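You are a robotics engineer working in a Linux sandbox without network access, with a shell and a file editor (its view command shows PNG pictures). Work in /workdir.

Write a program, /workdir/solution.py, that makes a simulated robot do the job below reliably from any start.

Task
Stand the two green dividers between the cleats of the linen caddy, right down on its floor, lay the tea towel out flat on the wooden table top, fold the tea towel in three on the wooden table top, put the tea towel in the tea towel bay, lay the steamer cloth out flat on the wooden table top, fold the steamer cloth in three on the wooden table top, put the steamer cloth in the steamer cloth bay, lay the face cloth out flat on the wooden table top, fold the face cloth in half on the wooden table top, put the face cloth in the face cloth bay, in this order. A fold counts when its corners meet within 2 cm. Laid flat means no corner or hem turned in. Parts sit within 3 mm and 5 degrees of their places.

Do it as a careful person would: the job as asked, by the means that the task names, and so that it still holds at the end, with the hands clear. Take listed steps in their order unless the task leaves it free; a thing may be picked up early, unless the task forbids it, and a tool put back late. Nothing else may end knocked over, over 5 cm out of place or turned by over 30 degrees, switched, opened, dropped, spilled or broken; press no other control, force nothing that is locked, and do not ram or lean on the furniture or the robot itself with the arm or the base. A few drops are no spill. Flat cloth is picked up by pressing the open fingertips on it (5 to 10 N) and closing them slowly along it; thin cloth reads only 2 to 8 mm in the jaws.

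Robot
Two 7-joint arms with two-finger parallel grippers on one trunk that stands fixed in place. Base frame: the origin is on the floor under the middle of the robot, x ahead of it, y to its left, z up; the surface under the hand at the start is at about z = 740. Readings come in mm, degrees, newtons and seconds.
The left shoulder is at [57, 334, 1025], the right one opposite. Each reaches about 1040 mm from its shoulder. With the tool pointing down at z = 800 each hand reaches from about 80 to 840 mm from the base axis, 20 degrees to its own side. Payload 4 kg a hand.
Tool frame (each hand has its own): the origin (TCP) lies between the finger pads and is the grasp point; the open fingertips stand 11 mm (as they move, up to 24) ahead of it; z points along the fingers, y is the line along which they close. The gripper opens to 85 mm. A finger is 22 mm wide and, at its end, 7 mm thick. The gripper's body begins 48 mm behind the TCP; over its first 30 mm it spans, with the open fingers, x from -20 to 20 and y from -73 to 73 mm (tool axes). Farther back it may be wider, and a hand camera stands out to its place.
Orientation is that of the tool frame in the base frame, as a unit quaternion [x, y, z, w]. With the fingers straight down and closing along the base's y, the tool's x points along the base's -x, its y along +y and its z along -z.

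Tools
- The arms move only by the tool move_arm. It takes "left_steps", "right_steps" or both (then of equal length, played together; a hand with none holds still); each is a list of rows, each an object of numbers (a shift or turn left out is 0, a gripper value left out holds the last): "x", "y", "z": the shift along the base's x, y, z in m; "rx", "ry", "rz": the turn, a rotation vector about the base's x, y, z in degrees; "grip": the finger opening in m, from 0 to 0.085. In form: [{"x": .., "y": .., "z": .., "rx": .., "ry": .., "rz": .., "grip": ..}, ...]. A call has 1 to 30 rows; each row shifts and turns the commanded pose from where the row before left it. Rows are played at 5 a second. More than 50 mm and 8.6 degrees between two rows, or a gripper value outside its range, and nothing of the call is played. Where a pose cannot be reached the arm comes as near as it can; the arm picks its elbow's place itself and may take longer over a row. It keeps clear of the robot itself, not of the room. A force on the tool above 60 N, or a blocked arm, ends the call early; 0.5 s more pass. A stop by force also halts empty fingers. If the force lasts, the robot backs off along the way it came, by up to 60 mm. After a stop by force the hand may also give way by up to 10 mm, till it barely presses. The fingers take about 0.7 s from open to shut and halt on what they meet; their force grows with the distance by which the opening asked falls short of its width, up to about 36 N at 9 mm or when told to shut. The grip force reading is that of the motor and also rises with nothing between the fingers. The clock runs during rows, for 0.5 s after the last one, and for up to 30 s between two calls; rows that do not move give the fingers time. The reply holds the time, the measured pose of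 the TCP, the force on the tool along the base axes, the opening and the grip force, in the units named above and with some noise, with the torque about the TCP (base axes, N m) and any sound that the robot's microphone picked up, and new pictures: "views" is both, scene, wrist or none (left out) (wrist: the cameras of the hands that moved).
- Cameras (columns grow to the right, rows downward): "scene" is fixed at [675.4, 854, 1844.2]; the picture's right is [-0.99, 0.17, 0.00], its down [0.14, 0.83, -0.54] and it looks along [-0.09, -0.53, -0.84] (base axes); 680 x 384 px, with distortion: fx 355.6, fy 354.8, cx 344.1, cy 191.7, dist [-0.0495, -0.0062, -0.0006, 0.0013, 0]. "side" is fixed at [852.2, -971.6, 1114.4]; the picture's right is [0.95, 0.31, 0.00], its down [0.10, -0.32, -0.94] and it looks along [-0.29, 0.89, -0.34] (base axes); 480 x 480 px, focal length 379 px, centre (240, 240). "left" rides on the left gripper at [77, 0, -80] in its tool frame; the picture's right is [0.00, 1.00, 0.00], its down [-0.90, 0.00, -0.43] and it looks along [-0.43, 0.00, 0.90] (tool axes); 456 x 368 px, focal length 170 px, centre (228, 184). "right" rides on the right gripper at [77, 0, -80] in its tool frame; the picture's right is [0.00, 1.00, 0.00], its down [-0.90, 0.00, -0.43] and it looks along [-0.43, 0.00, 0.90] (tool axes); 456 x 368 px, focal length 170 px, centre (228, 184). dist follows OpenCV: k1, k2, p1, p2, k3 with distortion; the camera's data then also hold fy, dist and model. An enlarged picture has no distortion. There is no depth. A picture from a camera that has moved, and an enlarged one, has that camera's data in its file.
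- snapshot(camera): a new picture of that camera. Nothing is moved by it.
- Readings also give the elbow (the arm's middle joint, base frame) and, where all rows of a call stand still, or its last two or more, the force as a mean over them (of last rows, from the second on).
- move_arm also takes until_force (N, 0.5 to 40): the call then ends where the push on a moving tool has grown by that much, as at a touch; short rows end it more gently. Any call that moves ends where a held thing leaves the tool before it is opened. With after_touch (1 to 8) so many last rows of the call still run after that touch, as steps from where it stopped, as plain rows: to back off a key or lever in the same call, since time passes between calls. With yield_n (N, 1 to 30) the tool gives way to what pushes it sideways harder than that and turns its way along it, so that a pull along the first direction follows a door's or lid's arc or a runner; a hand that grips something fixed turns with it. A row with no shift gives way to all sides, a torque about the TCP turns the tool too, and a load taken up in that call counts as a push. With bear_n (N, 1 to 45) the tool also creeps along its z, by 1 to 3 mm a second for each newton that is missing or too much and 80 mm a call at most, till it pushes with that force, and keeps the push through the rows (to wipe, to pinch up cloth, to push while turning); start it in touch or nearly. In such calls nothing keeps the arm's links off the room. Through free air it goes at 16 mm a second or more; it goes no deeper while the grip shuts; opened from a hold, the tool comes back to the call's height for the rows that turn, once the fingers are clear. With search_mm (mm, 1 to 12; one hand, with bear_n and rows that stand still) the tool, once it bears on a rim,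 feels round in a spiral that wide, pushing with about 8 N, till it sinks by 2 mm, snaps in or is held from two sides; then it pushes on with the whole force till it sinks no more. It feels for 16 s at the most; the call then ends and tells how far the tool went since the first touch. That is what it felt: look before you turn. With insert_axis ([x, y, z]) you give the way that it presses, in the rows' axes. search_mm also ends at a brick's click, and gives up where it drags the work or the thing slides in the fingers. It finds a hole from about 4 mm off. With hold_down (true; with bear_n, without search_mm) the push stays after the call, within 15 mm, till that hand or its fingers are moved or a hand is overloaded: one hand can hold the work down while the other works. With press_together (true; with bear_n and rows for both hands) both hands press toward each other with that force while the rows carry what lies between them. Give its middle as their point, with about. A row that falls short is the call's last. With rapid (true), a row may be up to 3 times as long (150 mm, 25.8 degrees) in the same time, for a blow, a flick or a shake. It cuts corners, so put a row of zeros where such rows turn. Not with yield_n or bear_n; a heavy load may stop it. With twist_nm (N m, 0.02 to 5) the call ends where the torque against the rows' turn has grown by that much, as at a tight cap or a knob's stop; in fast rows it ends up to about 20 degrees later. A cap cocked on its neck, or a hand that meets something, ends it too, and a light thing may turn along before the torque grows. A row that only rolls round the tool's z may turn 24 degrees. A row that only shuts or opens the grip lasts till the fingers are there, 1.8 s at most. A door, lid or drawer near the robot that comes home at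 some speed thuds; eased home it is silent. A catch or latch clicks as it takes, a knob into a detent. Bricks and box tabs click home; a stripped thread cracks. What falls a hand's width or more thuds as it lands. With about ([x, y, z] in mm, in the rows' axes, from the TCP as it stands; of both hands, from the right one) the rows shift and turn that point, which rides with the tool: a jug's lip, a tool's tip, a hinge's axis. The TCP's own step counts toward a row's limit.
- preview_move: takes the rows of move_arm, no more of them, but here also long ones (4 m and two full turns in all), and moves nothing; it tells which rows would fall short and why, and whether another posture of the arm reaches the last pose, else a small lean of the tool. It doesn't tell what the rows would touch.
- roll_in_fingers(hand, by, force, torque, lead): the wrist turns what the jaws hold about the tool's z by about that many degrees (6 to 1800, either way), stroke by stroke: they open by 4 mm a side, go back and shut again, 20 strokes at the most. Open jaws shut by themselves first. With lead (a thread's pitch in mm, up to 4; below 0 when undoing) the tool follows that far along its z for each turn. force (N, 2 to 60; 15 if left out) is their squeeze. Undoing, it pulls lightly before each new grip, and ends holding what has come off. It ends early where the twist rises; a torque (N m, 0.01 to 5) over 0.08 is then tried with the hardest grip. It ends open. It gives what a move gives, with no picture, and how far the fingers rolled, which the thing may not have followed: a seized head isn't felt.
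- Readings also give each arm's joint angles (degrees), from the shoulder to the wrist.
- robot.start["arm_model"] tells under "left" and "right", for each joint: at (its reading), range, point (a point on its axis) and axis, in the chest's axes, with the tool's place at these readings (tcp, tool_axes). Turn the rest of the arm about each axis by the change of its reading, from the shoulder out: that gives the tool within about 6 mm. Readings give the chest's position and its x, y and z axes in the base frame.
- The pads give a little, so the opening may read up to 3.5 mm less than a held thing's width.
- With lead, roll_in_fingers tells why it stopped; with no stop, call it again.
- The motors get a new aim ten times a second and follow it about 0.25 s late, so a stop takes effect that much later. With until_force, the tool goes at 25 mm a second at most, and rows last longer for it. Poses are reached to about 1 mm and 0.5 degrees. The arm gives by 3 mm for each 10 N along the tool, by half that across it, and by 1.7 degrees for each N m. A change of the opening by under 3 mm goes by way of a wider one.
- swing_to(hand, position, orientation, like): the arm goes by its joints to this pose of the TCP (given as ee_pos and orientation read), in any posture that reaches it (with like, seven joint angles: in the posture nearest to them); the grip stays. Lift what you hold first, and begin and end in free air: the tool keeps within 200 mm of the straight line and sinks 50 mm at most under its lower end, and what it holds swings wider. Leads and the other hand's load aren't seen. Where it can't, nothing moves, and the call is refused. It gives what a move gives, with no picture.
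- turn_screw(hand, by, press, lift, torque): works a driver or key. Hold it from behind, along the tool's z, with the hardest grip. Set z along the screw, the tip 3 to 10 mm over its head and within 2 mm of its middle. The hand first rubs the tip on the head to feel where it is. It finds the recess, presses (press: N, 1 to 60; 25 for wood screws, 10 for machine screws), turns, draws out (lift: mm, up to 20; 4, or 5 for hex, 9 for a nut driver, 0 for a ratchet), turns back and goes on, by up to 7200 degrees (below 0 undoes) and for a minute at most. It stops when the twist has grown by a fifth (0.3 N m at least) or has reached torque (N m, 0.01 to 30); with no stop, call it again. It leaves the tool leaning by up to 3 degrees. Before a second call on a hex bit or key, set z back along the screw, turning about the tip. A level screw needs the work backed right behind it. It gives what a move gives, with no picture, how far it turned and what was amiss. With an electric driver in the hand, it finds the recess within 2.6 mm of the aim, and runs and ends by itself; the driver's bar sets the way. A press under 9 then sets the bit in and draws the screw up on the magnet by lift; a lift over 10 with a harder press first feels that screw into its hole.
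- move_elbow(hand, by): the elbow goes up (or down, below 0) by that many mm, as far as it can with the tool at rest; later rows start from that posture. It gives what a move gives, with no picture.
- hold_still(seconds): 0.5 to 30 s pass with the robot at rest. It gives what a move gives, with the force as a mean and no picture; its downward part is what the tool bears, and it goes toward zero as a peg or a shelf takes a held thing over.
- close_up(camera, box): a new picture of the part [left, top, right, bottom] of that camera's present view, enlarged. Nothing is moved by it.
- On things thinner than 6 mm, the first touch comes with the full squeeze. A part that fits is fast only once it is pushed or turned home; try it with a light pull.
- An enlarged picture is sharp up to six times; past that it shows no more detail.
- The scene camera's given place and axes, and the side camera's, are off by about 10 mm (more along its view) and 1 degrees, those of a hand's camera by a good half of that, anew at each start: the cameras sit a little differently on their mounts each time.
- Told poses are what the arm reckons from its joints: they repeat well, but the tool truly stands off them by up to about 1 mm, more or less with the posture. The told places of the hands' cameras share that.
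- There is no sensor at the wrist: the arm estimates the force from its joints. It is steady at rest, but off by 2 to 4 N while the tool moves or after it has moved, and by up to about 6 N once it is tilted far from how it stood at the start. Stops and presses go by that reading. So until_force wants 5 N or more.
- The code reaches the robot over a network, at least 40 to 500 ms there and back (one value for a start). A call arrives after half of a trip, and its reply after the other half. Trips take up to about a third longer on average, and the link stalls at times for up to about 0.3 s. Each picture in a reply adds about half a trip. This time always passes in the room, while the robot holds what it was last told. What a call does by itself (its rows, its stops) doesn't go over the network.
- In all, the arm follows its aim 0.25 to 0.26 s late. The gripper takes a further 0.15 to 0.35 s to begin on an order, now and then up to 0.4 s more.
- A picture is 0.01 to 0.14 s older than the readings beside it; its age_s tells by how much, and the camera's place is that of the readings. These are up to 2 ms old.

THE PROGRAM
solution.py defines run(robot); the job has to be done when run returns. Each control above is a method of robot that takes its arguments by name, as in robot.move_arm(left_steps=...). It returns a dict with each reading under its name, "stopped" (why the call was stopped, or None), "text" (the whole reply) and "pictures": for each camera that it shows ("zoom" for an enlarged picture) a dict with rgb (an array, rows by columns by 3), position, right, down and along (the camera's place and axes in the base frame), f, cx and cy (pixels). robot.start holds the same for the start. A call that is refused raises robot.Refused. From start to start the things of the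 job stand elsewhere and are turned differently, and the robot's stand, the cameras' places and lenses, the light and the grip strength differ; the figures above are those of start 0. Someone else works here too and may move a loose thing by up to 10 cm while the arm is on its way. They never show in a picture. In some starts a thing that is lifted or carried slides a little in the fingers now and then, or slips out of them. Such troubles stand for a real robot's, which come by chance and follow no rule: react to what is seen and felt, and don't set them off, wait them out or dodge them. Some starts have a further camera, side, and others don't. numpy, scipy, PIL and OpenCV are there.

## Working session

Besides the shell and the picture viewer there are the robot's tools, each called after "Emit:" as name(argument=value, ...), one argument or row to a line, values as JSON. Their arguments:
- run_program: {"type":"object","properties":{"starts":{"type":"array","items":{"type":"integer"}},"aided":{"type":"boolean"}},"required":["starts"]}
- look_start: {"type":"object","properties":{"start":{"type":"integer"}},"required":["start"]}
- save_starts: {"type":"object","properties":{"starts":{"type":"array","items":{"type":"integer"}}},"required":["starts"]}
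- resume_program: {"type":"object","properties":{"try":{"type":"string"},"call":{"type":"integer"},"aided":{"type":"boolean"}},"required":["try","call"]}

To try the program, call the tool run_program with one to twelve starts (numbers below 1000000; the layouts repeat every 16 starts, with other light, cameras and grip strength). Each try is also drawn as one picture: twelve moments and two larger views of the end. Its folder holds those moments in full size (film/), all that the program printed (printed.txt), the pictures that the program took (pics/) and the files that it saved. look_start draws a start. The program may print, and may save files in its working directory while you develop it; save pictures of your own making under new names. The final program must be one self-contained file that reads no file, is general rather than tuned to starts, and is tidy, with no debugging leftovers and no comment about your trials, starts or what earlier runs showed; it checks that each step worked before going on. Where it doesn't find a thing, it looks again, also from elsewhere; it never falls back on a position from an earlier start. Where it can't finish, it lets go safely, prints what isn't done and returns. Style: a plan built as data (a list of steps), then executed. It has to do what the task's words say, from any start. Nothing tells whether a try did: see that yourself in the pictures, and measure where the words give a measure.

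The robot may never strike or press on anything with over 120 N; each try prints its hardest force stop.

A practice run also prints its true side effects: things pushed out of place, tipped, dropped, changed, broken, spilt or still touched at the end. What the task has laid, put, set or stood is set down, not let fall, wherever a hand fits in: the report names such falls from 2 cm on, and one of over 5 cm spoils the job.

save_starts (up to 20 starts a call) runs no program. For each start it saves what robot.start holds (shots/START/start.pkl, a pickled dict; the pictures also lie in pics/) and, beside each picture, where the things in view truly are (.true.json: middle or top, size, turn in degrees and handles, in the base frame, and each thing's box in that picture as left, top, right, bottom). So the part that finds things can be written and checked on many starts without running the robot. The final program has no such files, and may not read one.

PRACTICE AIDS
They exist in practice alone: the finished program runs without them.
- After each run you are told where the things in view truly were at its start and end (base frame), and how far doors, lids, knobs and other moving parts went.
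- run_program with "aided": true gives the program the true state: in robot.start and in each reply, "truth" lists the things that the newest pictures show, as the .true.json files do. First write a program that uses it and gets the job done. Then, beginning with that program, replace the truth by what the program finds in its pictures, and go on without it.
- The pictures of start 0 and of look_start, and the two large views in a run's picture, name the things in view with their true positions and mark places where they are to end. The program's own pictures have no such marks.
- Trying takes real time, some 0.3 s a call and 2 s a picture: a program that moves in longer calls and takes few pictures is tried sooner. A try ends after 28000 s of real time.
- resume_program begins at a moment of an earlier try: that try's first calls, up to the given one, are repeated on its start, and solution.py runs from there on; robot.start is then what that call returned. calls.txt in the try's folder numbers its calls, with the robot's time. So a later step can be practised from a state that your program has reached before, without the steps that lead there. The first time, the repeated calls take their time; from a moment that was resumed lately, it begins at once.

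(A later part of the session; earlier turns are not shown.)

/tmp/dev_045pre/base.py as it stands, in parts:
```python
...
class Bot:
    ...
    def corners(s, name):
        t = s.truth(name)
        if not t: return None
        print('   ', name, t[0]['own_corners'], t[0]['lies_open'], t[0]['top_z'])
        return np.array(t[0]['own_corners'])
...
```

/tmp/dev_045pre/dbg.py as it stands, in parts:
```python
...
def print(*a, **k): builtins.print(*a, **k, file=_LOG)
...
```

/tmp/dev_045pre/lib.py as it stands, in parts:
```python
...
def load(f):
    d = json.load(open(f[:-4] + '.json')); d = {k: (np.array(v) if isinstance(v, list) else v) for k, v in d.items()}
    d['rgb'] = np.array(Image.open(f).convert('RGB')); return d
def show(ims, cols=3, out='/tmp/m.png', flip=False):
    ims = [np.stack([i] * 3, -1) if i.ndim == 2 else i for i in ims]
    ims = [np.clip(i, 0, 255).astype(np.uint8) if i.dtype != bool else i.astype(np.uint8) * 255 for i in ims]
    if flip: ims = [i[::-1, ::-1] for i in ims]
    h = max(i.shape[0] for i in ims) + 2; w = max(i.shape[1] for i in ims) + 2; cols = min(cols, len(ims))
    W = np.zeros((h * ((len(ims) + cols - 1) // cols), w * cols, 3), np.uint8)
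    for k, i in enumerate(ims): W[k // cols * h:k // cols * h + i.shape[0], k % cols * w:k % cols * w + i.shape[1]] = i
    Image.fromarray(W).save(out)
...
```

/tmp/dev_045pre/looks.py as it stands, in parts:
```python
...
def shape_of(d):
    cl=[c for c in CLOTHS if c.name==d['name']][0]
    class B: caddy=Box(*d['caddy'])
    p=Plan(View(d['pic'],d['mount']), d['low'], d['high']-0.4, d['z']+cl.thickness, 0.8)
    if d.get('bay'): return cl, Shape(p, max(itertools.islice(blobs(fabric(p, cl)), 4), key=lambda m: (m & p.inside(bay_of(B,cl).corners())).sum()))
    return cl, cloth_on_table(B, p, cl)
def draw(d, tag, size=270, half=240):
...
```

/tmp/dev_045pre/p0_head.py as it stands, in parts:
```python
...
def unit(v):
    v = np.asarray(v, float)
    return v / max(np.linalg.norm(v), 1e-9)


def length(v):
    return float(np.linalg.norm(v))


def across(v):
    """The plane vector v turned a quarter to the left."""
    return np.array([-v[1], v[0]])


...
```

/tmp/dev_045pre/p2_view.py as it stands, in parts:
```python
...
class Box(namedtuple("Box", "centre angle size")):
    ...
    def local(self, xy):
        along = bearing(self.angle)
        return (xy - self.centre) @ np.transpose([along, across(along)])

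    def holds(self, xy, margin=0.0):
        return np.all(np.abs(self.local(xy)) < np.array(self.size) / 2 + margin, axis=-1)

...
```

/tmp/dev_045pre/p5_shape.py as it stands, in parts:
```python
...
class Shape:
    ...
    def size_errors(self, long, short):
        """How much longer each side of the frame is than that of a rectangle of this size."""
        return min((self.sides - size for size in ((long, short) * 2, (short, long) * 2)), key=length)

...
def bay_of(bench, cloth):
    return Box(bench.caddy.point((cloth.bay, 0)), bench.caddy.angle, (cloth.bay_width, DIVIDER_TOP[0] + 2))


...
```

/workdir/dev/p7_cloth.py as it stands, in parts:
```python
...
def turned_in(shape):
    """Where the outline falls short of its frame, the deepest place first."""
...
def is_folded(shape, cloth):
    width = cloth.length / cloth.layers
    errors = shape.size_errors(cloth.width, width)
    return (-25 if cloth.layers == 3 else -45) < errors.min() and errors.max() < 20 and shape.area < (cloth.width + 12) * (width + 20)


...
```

```bash
cd /workdir; cat > dev/an14.py <<'EOF'
exec(open('/workdir/dev/looks.py').read().split("if __name__")[0])
for run in sys.argv[1:]:
  for f in sorted(glob.glob('/workdir/runs/%s_start*/looks.pkl'%run)):
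    D=pickle.load(open(f,'rb')); k=f.split('start')[1].split('/')[0]
    for i,d in enumerate(D[:-1]):
        if d['step']=='fold' and d['acts'] and d['truth'] and D[i+1]['step']=='fold' and not D[i+1]['acts'] and D[i+1]['truth']['lies_open']<0.6:
            cl,s=shape_of(D[i+1]); c0=np.array(d['truth']['own_corners'])[:,:2]; c=np.array(D[i+1]['truth']['own_corners'])[:,:2]
            mv=np.argsort(-np.linalg.norm(c-c0,axis=1)); top=mv[:2]; way=unit((c-c0)[top].mean(0))
            if cl.layers==2: continue
            e=np.argmax((s.frame+np.roll(s.frame,-1,0))@way); a,b,p,q=np.roll(s.frame,-e,0); n=across(unit(b-a)); m=across(unit(q-p))
            side=lambda ks: sorted(ks,key=lambda j:c[j]@across(way))
            print(run,k,i,cl.name[:3],'way',np.round(way).astype(int),'width',np.round(np.sort(s.sides)[:2]).astype(int),'far hem inside',[round((c[j]-a)@n) for j in side(mv[2:])],'top hem inside',[round((c[j]-p)@m) for j in side(top)],'d',[round((c[j]-c[t])@way) for j,t in zip(side(mv[2:]),side(top))],'aside',[round((c[j]-c[t])@across(way)) for j,t in zip(side(mv[2:]),side(top))], 'far moved',[round((c[j]-c0[j])@way) for j in side(mv[2:])])
EOF
python3 dev/an14.py 044 045 | sort -k4,4
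```

```text
044 81 16 ste way [-1  0] width [87 88] far hem inside [6, 15] top hem inside [10, 10] d [71, 63] aside [-1, 4] far moved [1, -8]
044 82 14 ste way [1 0] width [86 88] far hem inside [1, 0] top hem inside [10, 17] d [77, 70] aside [4, 14] far moved [8, 11]
044 82 21 ste way [-1  0] width [77 81] far hem inside [-3, 2] top hem inside [23, 6] d [55, 73] aside [-12, -6] far moved [1, -3]
044 82 6 ste way [1 0] width [88 89] far hem inside [3, 6] top hem inside [9, 10] d [77, 72] aside [-4, -1] far moved [5, 7]
044 85 15 ste way [1 0] width [89 91] far hem inside [13, 17] top hem inside [-2, 14] d [78, 60] aside [-9, -1] far moved [-4, -2]
044 85 7 ste way [1 0] width [74 87] far hem inside [7, 1] top hem inside [16, 4] d [64, 68] aside [-2, -3] far moved [-5, 15]
044 88 38 ste way [1 0] width [86 86] far hem inside [6, -5] top hem inside [14, 16] d [66, 75] aside [6, 4] far moved [4, 8]
044 88 9 ste way [1 0] width [87 89] far hem inside [-1, 1] top hem inside [8, 13] d [80, 75] aside [-3, 0] far moved [18, 6]
044 89 26 ste way [-1  0] width [85 91] far hem inside [11, 11] top hem inside [14, 4] d [67, 71] aside [6, 6] far moved [1, 4]
044 91 8 ste way [-1  0] width [84 89] far hem inside [3, -10] top hem inside [6, 16] d [79, 79] aside [7, -7] far moved [16, 9]
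045 100 14 ste way [1 0] width [82 83] far hem inside [9, 4] top hem inside [-1, 16] d [76, 63] aside [-6, -3] far moved [6, 4]
045 100 23 ste way [1 0] width [82 83] far hem inside [0, -2] top hem inside [20, 7] d [63, 77] aside [5, -3] far moved [18, 7]
045 100 30 ste way [1 0] width [87 91] far hem inside [19, 10] top hem inside [6, 3] d [66, 74] aside [-3, 3] far moved [-2, 3]
045 100 6 ste way [1 0] width [88 88] far hem inside [6, 6] top hem inside [1, 2] d [81, 80] aside [10, 14] far moved [-3, -2]
045 97 19 ste way [-1  0] width [89 90] far hem inside [14, 16] top hem inside [-2, 10] d [77, 64] aside [-7, -4] far moved [-1, 1]
045 97 27 ste way [-1  0] width [85 88] far hem inside [-5, 10] top hem inside [2, -3] d [89, 80] aside [9, -6] far moved [15, 2]
045 97 4 ste way [-1  0] width [82 86] far hem inside [9, -1] top hem inside [-5, 7] d [77, 79] aside [-14, -17] far moved [-3, 8]
044 81 7 tea way [-1  0] width [134 139] far hem inside [17, 8] top hem inside [17, 31] d [104, 95] aside [-14, -7] far moved [-6, -2]
044 83 13 tea way [1 0] width [128 135] far hem inside [11, -1] top hem inside [24, 8] d [99, 120] aside [10, 12] far moved [11, -4]
044 83 23 tea way [-1  0] width [120 136] far hem inside [10, 15] top hem inside [10, -4] d [115, 109] aside [-5, 1] far moved [-4, -8]
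044 86 28 tea way [-1  0] width [124 131] far hem inside [5, 1] top hem inside [13, 14] d [113, 108] aside [0, 12] far moved [4, 6]
044 87 9 tea way [1 0] width [132 135] far hem inside [10, 6] top hem inside [15, 19] d [109, 106] aside [-16, -15] far moved [-3, 6]
044 89 16 tea way [-1  0] width [131 134] far hem inside [12, 8] top hem inside [13, 9] d [109, 114] aside [-13, 6] far moved [-6, -7]
044 90 22 tea way [-1  0] width [124 129] far hem inside [0, 12] top hem inside [10, 2] d [118, 109] aside [-7, -24] far moved [6, 23]
045 102 12 tea way [-1  0] width [137 138] far hem inside [11, 13] top hem inside [13, 8] d [113, 116] aside [-6, -2] far moved [-9, 0]
045 102 23 tea way [-1  0] width [136 138] far hem inside [11, 15] top hem inside [12, 13] d [112, 109] aside [-2, -4] far moved [-9, -9]
045 104 13 tea way [-1  0] width [132 133] far hem inside [8, 3] top hem inside [12, 17] d [112, 112] aside [-6, 9] far moved [-6, -4]
045 104 19 tea way [-1  0] width [128 132] far hem inside [3, 3] top hem inside [2, 17] d [123, 112] aside [3, 6] far moved [9, 3]
045 107 10 tea way [-1  0] width [133 137] far hem inside [12, 13] top hem inside [11, 14] d [110, 111] aside [-7, -2] far moved [3, -3]
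045 107 23 tea way [-1  0] width [133 136] far hem inside [-1, 1] top hem inside [2, 9] d [134, 123] aside [-2, -8] far moved [20, 17]
045 96 15 tea way [-1  0] width [132 132] far hem inside [14, 12] top hem inside [9, 8] d [109, 112] aside [-2, 5] far moved [-7, -8]
045 96 22 tea way [-1  0] width [132 132] far hem inside [12, 12] top hem inside [9, 8] d [111, 113] aside [0, 6] far moved [-7, -6]
045 96 36 tea way [-1  0] width [132 135] far hem inside [16, 13] top hem inside [14, 9] d [104, 111] aside [-11, -2] far moved [-9, -2]
045 96 9 tea way [-1  0] width [134 135] far hem inside [14, 17] top hem inside [11, 9] d [109, 108] aside [-2, 8] far moved [-6, -8]
045 98 15 tea way [-1  0] width [136 138] far hem inside [16, 19] top hem inside [8, 11] d [112, 108] aside [4, 7] far moved [-3, -5]
045 98 23 tea way [-1  0] width [129 135] far hem inside [6, 14] top hem inside [10, 10] d [112, 110] aside [4, 9] far moved [-1, -5]
```

```bash
cd /workdir; cat > dev/an15.py <<'EOF'
exec(open('/workdir/dev/looks.py').read().split("if __name__")[0])
ims=[]
for run in sys.argv[1:]:
  for f in sorted(glob.glob('/workdir/runs/%s_start*/looks.pkl'%run)):
    D=pickle.load(open(f,'rb')); k=f.split('start')[1].split('/')[0]
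    for i,d in enumerate(D):
        if d['bay'] and d['step']=='stow' and d['truth']:
            cl,s=shape_of(d); c=np.array(d['truth']['own_corners'])
            class B: caddy=Box(*d['caddy'])
            bay=bay_of(B,cl); loc=bay.local(c[:,:2]); sd=sorted(round(length(c[j]-c[j-1])) for j in range(4))
            print(cl.name[:3],run,k,i,'true',sd,'err',np.round(s.size_errors(cl.width,cl.length/cl.layers)).astype(int),'area %.2f'%(s.area/(cl.width*cl.length/cl.layers)),'out',np.round((np.abs(bay.local(s.outline))-np.array(bay.size)/2).max(0)).astype(int),'fault',round(turned_in(s)[0].depth),'top',round(d['truth']['top_z']-746),'ok' if is_folded(s,cl) and bay.holds(s.outline,6).all() else 'NO')
            if cl.layers==3: ims.append(draw(d,'%s.%d'%(k,i),230,165))
show(ims,8)
EOF
python3 dev/an15.py 043 044 | sort
```

```text
fac 043 50 21 true [11, 13, 243, 243] err [-15  -3   8  19] area 0.98 out [7 8] fault 12 top 50 NO
fac 043 62 12 true [12, 19, 247, 248] err [ 1 12  3  8] area 1.04 out [ -9 -16] fault 13 top 21 ok
fac 043 65 9 true [11, 20, 247, 248] err [ 6 19 -4  1] area 1.05 out [ -9 -15] fault 13 top 24 ok
fac 043 67 27 true [9, 9, 246, 247] err [ 1 10  3  8] area 1.06 out [ -8 -21] fault 6 top 25 ok
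fac 043 68 13 true [8, 16, 246, 249] err [ 4 11  5  7] area 1.05 out [ -5 -25] fault 14 top 19 ok
fac 043 71 34 true [8, 10, 247, 248] err [-1  8  5  8] area 1.05 out [ -9 -22] fault 10 top 19 ok
fac 043 77 21 true [11, 16, 245, 250] err [-14   4   3  30] area 1.01 out [5 9] fault 10 top 48 NO
fac 044 80 26 true [16, 22, 247, 249] err [-2 21  5  8] area 1.03 out [ -8 -14] fault 16 top 23 NO
fac 044 83 8 true [9, 15, 247, 249] err [ 0 11  1  7] area 1.01 out [ -8 -16] fault 16 top 28 ok
fac 044 86 12 true [9, 28, 149, 153] err [-23 -51  16 -40] area 0.75 out [29 49] fault 29 top 70 NO
fac 044 86 22 true [11, 19, 245, 249] err [ 3 17  3  8] area 1.04 out [  0 -13] fault 16 top 27 ok
fac 044 89 7 true [7, 14, 245, 250] err [-12  13   9   7] area 1.03 out [ -3 -21] fault 12 top 18 ok
ste 043 58 13 true [86, 159, 202, 237] err [ 55  50  39 -18] area 1.36 out [45 13] fault 41 top 47 NO
ste 043 64 11 true [83, 86, 248, 252] err [ 4 11  7  0] area 1.09 out [ -5 -13] fault 9 top 18 ok
ste 043 65 36 true [81, 94, 240, 252] err [23 -1 -2  9] area 1.15 out [  8 -17] fault 8 top 30 NO
ste 043 67 10 true [80, 88, 250, 254] err [ 6  5  9 10] area 1.13 out [ -4 -12] fault 4 top 22 ok
ste 043 69 30 true [85, 97, 229, 256] err [ 9  7 16  2] area 1.16 out [  6 -16] fault 9 top 31 NO
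ste 043 75 42 true [67, 81, 245, 254] err [-2  5 -6 13] area 1.00 out [ -5 -17] fault 6 top 20 ok
ste 044 88 13 true [67, 73, 226, 246] err [16  4 39 30] area 1.10 out [24 14] fault 28 top 55 NO
ste 044 91 11 true [77, 88, 248, 251] err [13  1 15  9] area 1.16 out [  7 -19] fault 11 top 21 NO
tea 043 62 31 true [65, 103, 242, 290] err [43 52 32  4] area 1.27 out [14 22] fault 34 top 54 NO
tea 043 62 41 true [118, 139, 240, 244] err [ 3 -1 18 16] area 1.11 out [  4 -13] fault 11 top 30 ok
tea 043 65 26 true [134, 141, 250, 251] err [12  6 18  8] area 1.15 out [ -5 -18] fault 7 top 21 ok
tea 043 68 32 true [120, 129, 238, 257] err [-4 -4 -4 14] area 1.01 out [-13 -12] fault 7 top 24 ok
tea 043 69 12 true [116, 121, 247, 255] err [-3 -1  1 11] area 1.02 out [-11 -18] fault 7 top 21 ok
tea 043 75 26 true [87, 113, 242, 245] err [4 3 0 8] area 1.04 out [ -7 -16] fault 8 top 26 ok
tea 044 81 10 true [111, 126, 252, 256] err [-1 10  3  7] area 1.05 out [ -5 -14] fault 7 top 28 ok
tea 044 83 16 true [106, 148, 253, 254] err [-9 10 25  6] area 1.10 out [  4 -15] fault 10 top 28 NO
tea 044 83 26 true [116, 149, 243, 252] err [24  0 -9 24] area 1.10 out [-2 -9] fault 23 top 24 NO
tea 044 87 13 true [116, 127, 249, 251] err [ 2  7 -5  5] area 1.03 out [-11 -15] fault 5 top 23 ok
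tea 044 89 19 true [114, 118, 241, 257] err [-4  7  7  4] area 1.04 out [-14 -16] fault 6 top 19 ok
tea 044 90 25 true [71, 109, 237, 241] err [ 5  2  2 18] area 1.06 out [ 3 13] fault 12 top 46 NO
```

View /tmp/m.png

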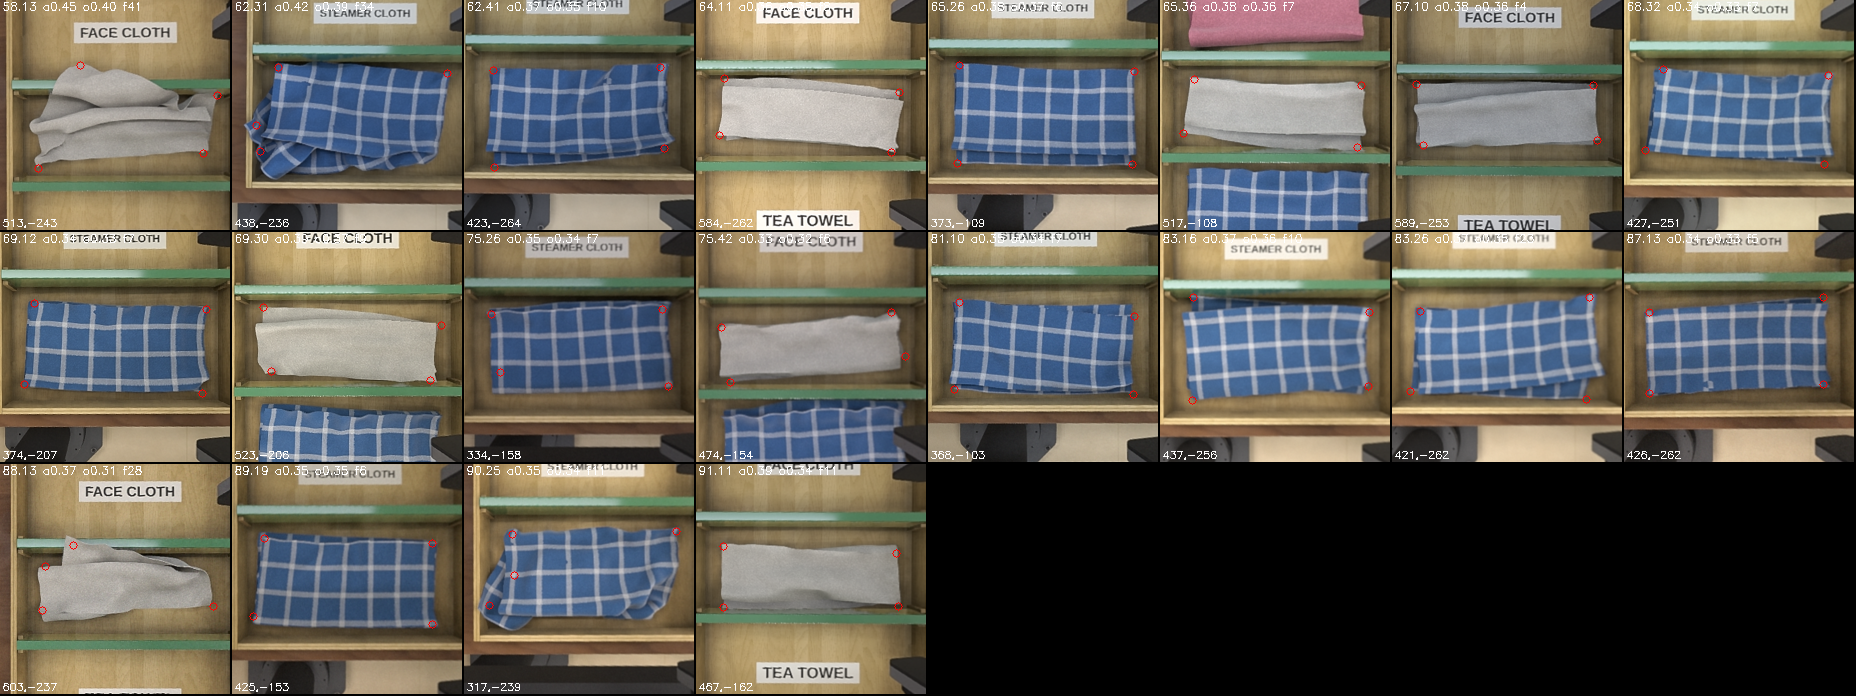

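```bash
cd /workdir; cat > dev/an16.py <<'EOF'
import re,glob,sys,collections
tot=collections.Counter(); slack=[]
for run in sys.argv[1:]:
  for f in sorted(glob.glob('/workdir/runs/%s_start*/log.txt'%run)):
    L=open(f).read().split('\n'); cloth=''
    for i,l in enumerate(L):
        if l.startswith('LOOK'): cloth=l.split()[3][:3]; look=l.split()[1]
        if l.startswith('OPEN') and l.split()[1] in('hang_by_hem','hang_by_tip','turn_over','fold','pinch_out'):
            op=l.split()[1]; j=i-1
            while not L[j].startswith('  #'): j-=1
            seq=collections.defaultdict(list); k=j; out=''
            while k<len(L) and not (L[k].startswith('LOOK') or L[k].startswith('STROKE') or L[k].startswith('TROUBLE')):
                for h,o,ff in re.findall(r'([LR]) \[[^]]*\] F\[[^]]*\] o([\d.]+)/(\d+)',L[k]): seq[h].append((float(o),int(ff)))
                k+=1
            rest=' '.join(x for x in L[k:k+8] if x.startswith('TROUBLE'))
            res='miss' if 'missed' in rest and len(seq and max(seq.values(),key=len))<=4 else 'slip' if 'carried' in rest else 'ok'
            tot[(cloth,op,res)]+=1
            if res!='ok': print(f.split('/')[-2],look,cloth,op,res,{h:' '.join('%.1f/%d'%x for x in v[:6]) for h,v in seq.items()})
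print(sorted(tot.items()))
EOF
python3 dev/an16.py 044 045 | cut -c1-200 | tail -60; python3 - <<'EOF'
import pickle, numpy as np
R=pickle.load(open('/tmp/corners.pkl','rb'))
print([(r['id'],r['cloth'],round(r['depth']),round(r['ang']),round(r['inn']),r['z']) for r in R if r['depth']<8 and (r['ang']>119 or r['inn']>15)])
EOF
```

```text
044_start86 14 fac hang_by_hem miss {'L': '10.9/37 9.9/35', 'R': '8.8/10 3.2/44 3.2/44'}
044_start86 23 tea hang_by_hem miss {'L': '4.5/44 4.0/44', 'R': '0.0/27 0.0/26'}
044_start86 25 tea hang_by_hem miss {'L': '1.9/25 1.9/24', 'R': '1.3/30 0.8/30'}
044_start86 31 tea hang_by_hem miss {'L': '8.3/6 4.8/28 4.5/28', 'R': '0.0/16 0.0/16'}
044_start87 2 tea hang_by_hem miss {'L': '2.3/30 2.3/30', 'R': '0.0/16 0.0/16'}
044_start87 3 tea hang_by_hem miss {'L': '2.3/36 2.3/36', 'R': '0.0/29 0.0/29'}
044_start87 4 tea hang_by_hem miss {'L': '3.1/4 2.3/36 2.3/36', 'R': '0.0/29 0.0/29'}
044_start87 16 ste hang_by_hem miss {'L': '2.3/28 2.3/28', 'R': '0.0/29 0.0/28'}
044_start87 21 ste hang_by_hem miss {'L': '1.6/36 1.2/36', 'R': '1.6/36 1.6/36'}
044_start88 22 ste hang_by_hem miss {'L': '0.0/15 0.0/16', 'R': '2.0/26 2.0/26'}
044_start89 10 tea hang_by_hem miss {'L': '0.0/16 0.0/16', 'R': '2.4/40 2.4/39'}
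044_start89 22 ste hang_by_hem miss {'L': '0.0/0 0.0/0', 'R': '2.0/40 2.0/40'}
044_start89 32 ste hang_by_hem miss {'L': '0.0/24 0.0/25', 'R': '2.0/12 2.0/40 2.0/40'}
044_start90 3 tea hang_by_hem miss {'L': '1.2/9 0.0/18 0.0/18', 'R': '2.4/7 1.5/22 1.5/22'}
044_start90 4 tea hang_by_hem miss {'L': '2.4/22 2.4/22', 'R': '1.2/22 1.2/22'}
044_start90 7 tea hang_by_tip miss {'L': '7.5/3 1.2/7 1.2/22 1.2/22'}
044_start90 9 tea hang_by_hem miss {'L': '8.7/16 3.3/6 2.7/22 2.7/22', 'R': '2.1/14 1.2/21 1.2/22'}
044_start91 3 ste hang_by_hem miss {'L': '1.9/41 1.9/41', 'R': '0.0/30 0.0/30'}
044_start91 6 ste pinch_out miss {'L': '0.0/15 0.0/14'}
044_start91 15 ste hang_by_hem miss {'L': '3.0/39 3.0/38', 'R': '1.1/41 1.1/41'}
044_start91 17 ste hang_by_hem miss {'L': '1.5/41 1.5/41', 'R': '0.0/33 0.0/33'}
044_start91 28 ste hang_by_hem miss {'L': '0.4/41 0.0/40', 'R': '1.5/42 1.5/41'}
044_start91 36 ste turn_over miss {'L': '0.0/33 0.0/33', 'R': '1.9/40 1.9/41'}
045_start100 0 fac hang_by_tip miss {'L': '5.5/3 2.3/24 2.3/24'}
045_start101 1 fac hang_by_hem miss {'L': '4.8/44 4.8/44', 'R': '3.6/44 3.1/44'}
045_start101 10 fac fold slip {'L': '3.6/9 2.4/44 2.4/44 1.9/44 0.0/35 0.0/35', 'R': '4.8/14 3.6/44 3.6/44 3.6/43 3.6/44 3.6/43'}
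045_start102 1 tea hang_by_tip miss {'L': '1.2/32 0.7/32'}
045_start102 5 tea hang_by_hem miss {'L': '5.5/4 0.0/14 0.0/13', 'R': '3.2/31 3.2/32'}
045_start102 17 tea hang_by_hem miss {'L': '8.1/10 3.7/12 3.2/32 3.2/32', 'R': '0.0/1 0.0/0'}
045_start104 4 tea hang_by_hem slip {'L': '6.5/3 2.4/23 2.4/23 2.4/23 2.4/23 2.4/23', 'R': '1.9/22 1.9/22 1.9/22 0.0/13 0.0/13 0.0/13'}
045_start104 10 tea hang_by_hem miss {'L': '2.4/24 2.4/23', 'R': '1.9/15 1.6/22 1.1/23'}
045_start104 24 tea hang_by_hem miss {'L': '1.6/19 1.1/23 1.1/23', 'R': '2.7/5 2.4/23 2.4/22'}
045_start104 25 tea hang_by_hem miss {'L': '1.9/13 1.1/23 1.1/23', 'R': '2.4/18 2.4/22 2.4/23'}
045_start105 3 fac hang_by_hem miss {'L': '6.1/12 5.1/22 5.1/22', 'R': '3.8/8 2.9/22 2.9/22'}
045_start105 8 fac hang_by_hem miss {'L': '4.5/7 2.9/21 2.9/22', 'R': '6.1/12 5.1/21 5.1/22'}
045_start105 9 fac hang_by_hem miss {'L': '3.2/22 2.9/22', 'R': '6.7/4 4.8/22 4.8/22'}
045_start105 12 fac fold slip {'L': '3.8/22 3.8/22 3.5/21 3.5/22 3.5/22 3.5/22', 'R': '4.5/6 2.9/22 2.9/21 2.6/22 0.0/17 0.0/18'}
045_start105 22 fac hang_by_hem miss {'L': '6.4/17 5.1/22 5.1/22', 'R': '1.6/5 0.0/18 0.0/18'}
045_start105 25 fac fold slip {'L': '3.5/22 3.5/22 0.0/18 0.0/18 0.0/18 22.1/0', 'R': '6.7/3 2.9/17 2.9/22 2.9/22 2.6/22 2.6/22'}
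045_start105 31 fac hang_by_hem miss {'L': '6.1/11 5.1/22 5.1/21', 'R': '5.8/4 2.9/22 2.9/22'}
045_start106 3 ste hang_by_hem miss {'L': '2.0/14 1.2/24 0.8/23', 'R': '2.0/22 2.0/22'}
045_start106 16 ste hang_by_hem miss {'L': '1.6/5 0.8/24 0.8/24', 'R': '8.4/4 2.8/24 2.4/24'}
045_start107 4 tea hang_by_hem miss {'L': '0.0/14 0.0/14', 'R': '2.3/31 2.3/32'}
045_start107 31 tea hang_by_hem miss {'L': '2.7/39 2.7/38', 'R': '0.0/21 0.0/20'}
045_start96 27 tea hang_by_hem miss {'L': '1.9/30 1.9/29', 'R': '1.7/39 1.2/39'}
045_start96 29 tea hang_by_hem miss {'L': '1.9/36 1.9/36', 'R': '0.0/24 0.0/25'}
045_start96 30 tea hang_by_hem miss {'L': '7.9/5 3.1/16 2.9/39 2.9/39', 'R': '1.2/21 1.2/21'}
045_start97 16 ste hang_by_hem miss {'L': '2.0/28 2.0/28', 'R': '0.0/23 0.0/22'}
045_start98 3 tea hang_by_hem miss {'L': '1.2/32 1.2/33', 'R': '2.4/15 2.4/33 2.4/34'}
045_start98 4 tea hang_by_hem slip {'L': '1.9/34 1.6/34 0.0/22 0.0/22 0.0/23 22.1/0', 'R': '2.9/22 2.4/21 2.4/21 2.4/21 2.4/20 22.3/0'}
045_start99 2 fac hang_by_hem miss {'L': '6.1/4 2.4/24 2.4/25', 'R': '6.7/7 5.1/16 4.8/25 4.8/24'}
045_start99 9 fac fold slip {'L': '6.4/4 4.0/25 4.0/25 4.0/24 4.0/24 4.0/25', 'R': '5.6/4 1.6/25 1.6/25 0.0/18 0.0/18 0.0/18'}
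045_start99 10 fac hang_by_hem miss {'L': '6.7/6 4.8/25 4.8/24', 'R': '2.4/25 1.9/25'}
045_start99 11 fac hang_by_hem slip {'L': '4.8/21 4.8/22 4.8/22 4.8/21 4.8/21 4.8/22', 'R': '4.0/21 4.0/21 3.5/20 3.5/20 0.0/6 0.0/6'}
045_start99 17 fac fold slip {'L': '4.5/24 4.5/25 4.0/25 4.0/24 4.0/25 22.1/0', 'R': '6.1/4 3.5/25 3.5/25 0.0/20 0.0/20 0.0/21'}
045_start99 18 fac hang_by_hem miss {'L': '2.4/25 2.4/25', 'R': '7.2/10 6.4/19 6.1/24 6.1/25'}
045_start99 19 fac hang_by_hem miss {'L': '2.9/20 2.4/25 2.4/25', 'R': '6.7/22 6.7/21'}
045_start99 20 fac hang_by_hem miss {'L': '3.2/25 3.2/25', 'R': '7.7/19 8.0/14 7.7/19 7.7/19'}
045_start99 28 fac hang_by_hem slip {'L': '5.1/5 3.5/25 3.5/24 0.0/19 0.0/20 0.0/20', 'R': '6.7/7 5.1/24 5.1/25 5.1/25 5.1/24 5.1/25'}
[(('fac', 'fold', 'ok'), 20), (('fac', 'fold', 'slip'), 5), (('fac', 'hang_by_hem', 'miss'), 17), (('fac', 'hang_by_hem', 'ok'), 59), (('fac', 'hang_by_hem', 'slip'), 2), (('fac', 'hang_by_tip', 'miss
[('044/80.22', 'fac', -3, 180, -4, 3.0), ('044/80.23', 'fac', -3, 180, -4, 3.0), ('044/82.13', 'ste', 6, 127, 15, 23.0), ('044/82.14', 'ste', 6, 126, 15, 23.0), ('044/85.24', 'ste', 0, 180, 3, 15.0), ('044/86.27', 'tea', 0, 126, -2, 2.0), ('044/89.32', 'ste', 5, 120, 4, 1.0), ('044/90.21', 'tea', 8, 130, 15, 7.0), ('044/90.22', 'tea', 8, 127, 15, 7.0), ('045/102.31', 'tea', 4, 122, 4, 1.0), ('045/102.32', 'tea', 3, 120, 4, 1.0), ('045/102.33', 'tea', 3, 124, 3, 1.0), ('045/104.10', 'tea', 0, 180, 1, 4.0), ('045/105.4', 'fac', -15, 180, -13, 8.0), ('045/105.27', 'fac', -10, 180, -5, 15.0), ('045/106.20', 'ste', 8, 128, 16, 15.0), ('045/106.21', 'ste', 8, 125, 16, 15.0), ('045/107.7', 'tea', 6, 134, 22, 1.0), ('045/107.8', 'tea', 6, 133, 22, 1.0), ('045/107.9', 'tea', 6, 132, 22, 1.0), ('045/107.10', 'tea', 6, 130, 22, 1.0), ('045/107.10',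 'tea', 6, 120, 5, 1.0), ('045/107.16', 'tea', 7, 99, 23, 1.0), ('045/107.17', 'tea', 7, 99, 22, 1.0), ('045/96.5', 'tea', -5, 180, -5, 2.0), ('045/96.6', 'tea', -4, 180, -5, 1.0), ('045/96.15', 'tea', 4, 123, -1, 1.0)]
```

```bash
cd /workdir && wc -l dev/p[0-9]_*.py && cat mk.sh && cat dev/p0_head.py dev/p1_arms.py
```

```text
   58 dev/p0_head.py
  202 dev/p1_arms.py
  179 dev/p2_view.py
  205 dev/p3_bench.py
  256 dev/p4_dividers.py
  145 dev/p5_shape.py
  205 dev/p6_grip.py
  395 dev/p7_cloth.py
   38 dev/p8_plan.py
 1683 total
#!/bin/sh
cd /workdir; rm -rf /tmp/var; mkdir /tmp/var; F=""; for f in "$@"; do F="$F dev/$f.py"; done; cat dev/p[0-9]_*.py dev/dbg.py $F > solution.py; python3 -m py_compile solution.py && wc -l solution.py
"""Fit the dividers into the linen caddy, then flatten, fold and stow three cloths."""
import itertools
import math
from collections import Counter, namedtuple
from functools import cached_property

import cv2
import numpy as np
from scipy.ndimage import gaussian_filter1d, minimum_filter1d
from scipy.optimize import least_squares
from scipy.spatial.transform import Rotation

HANDS = ("left", "right")
UP = np.array([0.0, 0.0, 1.0])


class Trouble(Exception):
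    """A step did not work out as planned."""


class Undone(Trouble):
    """A cloth is no longer flat or folded, so its steps start over."""


def unit(v):
    v = np.asarray(v, float)
    return v / max(np.linalg.norm(v), 1e-9)


def length(v):
    return float(np.linalg.norm(v))


def across(v):
    """The plane vector v turned a quarter to the left."""
    return np.array([-v[1], v[0]])


def at(xy, z):
    return np.array([xy[0], xy[1], z], float)


def heading(v):
    return math.degrees(math.atan2(v[1], v[0]))


def bearing(degrees):
    return np.array([math.cos(math.radians(degrees)), math.sin(math.radians(degrees))])


def turned(v, degrees):
    cos, sin = bearing(degrees)
    return cos * v + sin * across(v)


def wrap(degrees, period=360.0):
    return (degrees + period / 2) % period - period / 2


# ---------------------------------------------------------------- arms

Pose = namedtuple("Pose", "pos rot grip", defaults=(None, None, None))

WRIST_TO_TCP = 309.5
UPPER_ARM, FOREARM, ARM_RADIUS = 421.0, 314.5, 60.0
TIP = 24.0
HAND_BALLS = np.array([(0, 20, -2, 20), (0, -20, -2, 20), (0, 34, -55, 32), (0, -34, -55, 32), (0, 0, -120, 50), (82, 0, -85, 30),
                       (60, 0, -185, 36), (-55, 0, -125, 30), (0, 0, -200, 50), (0, 0, -255, 50)], float)
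BODY_RADII = np.r_[HAND_BALLS[:, 3], np.full(9, ARM_RADIUS)]


def tool(yaw=0.0, pitch=0.0, roll=0.0):
    """Fingers down, camera on the side that yaw points to; pitch swings the fingertips to that side, roll to the left."""
    return Rotation.from_euler("ZYX", [yaw, -pitch, 180.0 + roll], degrees=True)


def yaw_of(pose):
    return heading(pose.rot.apply([0, -1, 0])) - 90


def slant(rot):
    """How far the fingers point off straight down, in radians."""
    return math.acos(min(-rot.apply(UP)[2], 1))


def tips_of(pose):
    return pose.pos + TIP * pose.rot.apply(UP)


def raised(pose, height, grip=None):
    return Pose(pose.pos + height * UP, pose.rot, grip)


def pivoted(pose, point, axis, degrees):
    """The pose turned about an axis through a point."""
    turn = Rotation.from_rotvec(degrees * np.asarray(axis), degrees=True)
    return Pose(point + turn.apply(pose.pos - point), turn * pose.rot, pose.grip)


def shifted(pose, shift):
    return pose._replace(pos=pose.pos + shift)


def between(start, end, share):
    turn = (end.rot * start.rot.inv()).as_rotvec()
    return Pose(start.pos + share * (end.pos - start.pos), Rotation.from_rotvec(share * turn) * start.rot)


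def balls(pose):
    """Centres of the balls that enclose a hand."""
    return pose.pos + pose.rot.apply(HAND_BALLS[:, :3])


def room(one, other):
    """The least room between two arms, given as the centres of their balls at the same moments."""
    return float((np.linalg.norm(one[:, :, None] - other[:, None], axis=-1) - BODY_RADII[:, None] - BODY_RADII).min())


class Arms:
    """Moves both arms through absolute poses and knows what they can reach."""

    def __init__(self, robot):
        self.robot = robot
        self.state = dict(robot.start)
        self.model = robot.start["arm_model"]
        self.chest = np.array(robot.start["chest position"], float)
        self.shoulder = {h: self.chest + self.model[h]["point"][1] for h in HANDS}
        self.aim = {h: self.measured(h) for h in HANDS}
        self.grip = {h: self.opening(h) for h in HANDS}

    def measured(self, hand):
        return Pose(np.array(self.state[hand + "_ee_pos"], float), Rotation.from_quat(self.state[hand + "_orientation"]))

    def opening(self, hand):
        return self.state[hand + "_opening"]

    def holds(self, hand):
        return self.grip[hand] == 0 and self.opening(hand) > 0.5

    def force(self, hand):
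        return np.array(self.state[hand + "_force"], float)

    def azimuth(self, hand, place):
        return heading(place[:2] - self.shoulder[hand][:2])

    def limb(self, hand, pose):
        """The places of the elbow, held up, and of the wrist."""
        span = pose.pos - WRIST_TO_TCP * pose.rot.apply(UP) - self.shoulder[hand]
        along = (UPPER_ARM ** 2 - FOREARM ** 2 + span @ span) / (2 * length(span))
        upward = unit(UP - unit(span)[2] * unit(span))
        elbow = along * unit(span) + math.sqrt(max(UPPER_ARM ** 2 - along ** 2, 0)) * upward
        return self.shoulder[hand] + elbow, self.shoulder[hand] + span

    def slack(self, hand, pose):
        """Room left before the pose is out of reach with the elbow up, in mm or degrees; below 0 if it is."""
        (camera_side, _, fingers), (elbow, wrist) = pose.rot.as_matrix().T, self.limb(hand, pose)
        reach = length(wrist - self.shoulder[hand])
        sideways = at(across(bearing(self.azimuth(hand, wrist))), 0)
        wrist_bend = math.degrees(math.acos(np.clip(unit(wrist - elbow) @ fingers, -1, 1)))
        twist = math.degrees(math.atan2(camera_side @ sideways, camera_side @ np.cross(fingers, sideways)))
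        return min(715 - reach, reach - 265, 108 - wrist_bend, 155 - abs(twist))

    def body(self, hand, pose):
        """Centres of the balls that enclose a hand and its arm."""
        elbow, wrist = self.limb(hand, pose)
        return np.r_[balls(pose), np.linspace(wrist, elbow, 6), np.linspace(elbow, self.shoulder[hand], 7)[1:4]]

    def sweep(self, hand, poses):
        """The balls of an arm at three moments of each leg of a path."""
        return np.array([self.body(hand, between(*leg, share)) for leg in itertools.pairwise(poses) for share in (1 / 3, 2 / 3, 1)])

    def gap(self, poses):
        """The room between the two arms with their hands in these poses."""
        return room(*(self.body(hand, pose)[None] for hand, pose in poses.items()))

    def path_gap(self, paths):
        """The least room between the arms while both hands run through their poses in step."""
        return room(*(self.sweep(hand, poses) for hand, poses in paths.items()))

    def forward(self, hand, joints):
        """Tool pose and Jacobian for joint angles in degrees."""
        model = self.model[hand]
        rot, shift, axes, points = np.eye(3), np.zeros(3), [], []
        for axis, point, turn in zip(np.array(model["axis"]), np.array(model["point"]), np.radians(joints - model["at"])):
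            axes.append(rot @ axis)
            points.append(rot @ point + shift)
            step = Rotation.from_rotvec(unit(axis) * turn).as_matrix()
            rot, shift = rot @ step, shift + rot @ (point - step @ point)
        tcp = rot @ model["tcp"] + shift
        jacobian = np.vstack([np.cross(axes, tcp - points).T / 300, np.transpose(axes)])
        return Pose(tcp + self.chest, Rotation.from_matrix(rot @ np.transpose(model["tool_axes"]))), jacobian

    def posture(self, hand, pose):
        """Joint angles that reach the pose with the elbow straight up."""
        joints = np.array([-heading(pose.pos - self.shoulder[hand]), 25, 0, 85, 0, 60, 0], float)
        if self.model[hand]["axis"][0][2] > 0:
            joints[0] *= -1
        free = [0, 1, 3, 4, 5, 6]
        for _ in range(60):
            now, jacobian = self.forward(hand, joints)
            error = np.r_[(pose.pos - now.pos) / 300, (pose.rot * now.rot.inv()).as_rotvec()]
            if length(error) < 1e-3:
                break
            j = jacobian[:, free]
            joints[free] += np.clip(np.degrees(j.T @ np.linalg.solve(j @ j.T + 0.003 * np.eye(6), error)), -15, 15)
        return wrap(joints)

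    def swing(self, hand, pose):
        """Go to the pose by the joints, ending with the elbow up."""
        self.state.update(self.robot.swing_to(hand=hand, position=pose.pos.tolist(), orientation=pose.rot.as_quat().tolist(),
                                              like=self.posture(hand, pose).tolist()))
        self.aim[hand] = self.measured(hand)

    def rows(self, paths, speed, rapid):
        """Rows that take the hands through their waypoints in step; leaves aim at the ends."""
        shift_limit, turn_limit = (149.0, 25.0) if rapid else (49.5, 8.4)
        rows = {h: [] for h in paths}
        for leg in itertools.zip_longest(*paths.values(), fillvalue=Pose()):
            changes = {}
            for hand, goal in zip(paths, leg):
                start = self.aim[hand]
                end = Pose(start.pos if goal.pos is None else goal.pos, start.rot if goal.rot is None else goal.rot)
                changes[hand] = (end.pos - start.pos, (end.rot * start.rot.inv()).as_rotvec(degrees=True), goal.grip)
                self.aim[hand] = end
            count = max(1, *(math.ceil(max(length(shift) / min(speed / 5, shift_limit), length(turn) / turn_limit) - 1e-6)
                             for shift, turn, _ in changes.values()))
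            for hand, (shift, turn, grip) in changes.items():
                row = dict(zip(("x", "y", "z", "rx", "ry", "rz"), (np.r_[shift / 1000, turn] / count).tolist()))
                if grip is not None:
                    row["grip"], self.grip[hand] = grip / 1000, grip
                rows[hand] += [row] * count
        return rows

    def move(self, paths, speed=250.0, **options):
        """Follow a pose or a list of poses with each hand named; tells whether they all arrived."""
        paths = {h: [p] if isinstance(p, Pose) else list(p) for h, p in paths.items()}
        rapid = speed > 250
        if rapid:
            options["rapid"] = True
        rows = self.rows(paths, speed, rapid)
        for first in range(0, max(map(len, rows.values())), 30):
            reply = self.robot.move_arm(**{h + "_steps": r[first:first + 30] for h, r in rows.items()}, **options)
            self.state.update(reply)
            if reply["stopped"] or "out of reach" in reply["text"]:
                break
        astray = any(length(self.measured(hand).pos - self.aim[hand].pos) > 20 for hand in paths) and "bear_n" not in options
        self.aim.update({hand: self.measured(hand) for hand in paths})
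        return not (reply["stopped"] or "out of reach" in reply["text"] or astray)

    def go(self, paths, speed=250.0):
        """A move that has to arrive."""
        if not self.move(paths, speed):
            raise Trouble("the arm did not get there: %s" % (self.state["stopped"] or "out of reach"))

    def settle(self, hand, pose):
        """Close in on a pose as exactly as the arm allows."""
        for _ in range(3):
            self.go({hand: [pose, Pose()]}, 100)
            if length(self.aim[hand].pos - pose.pos) < 0.7:
                break
```

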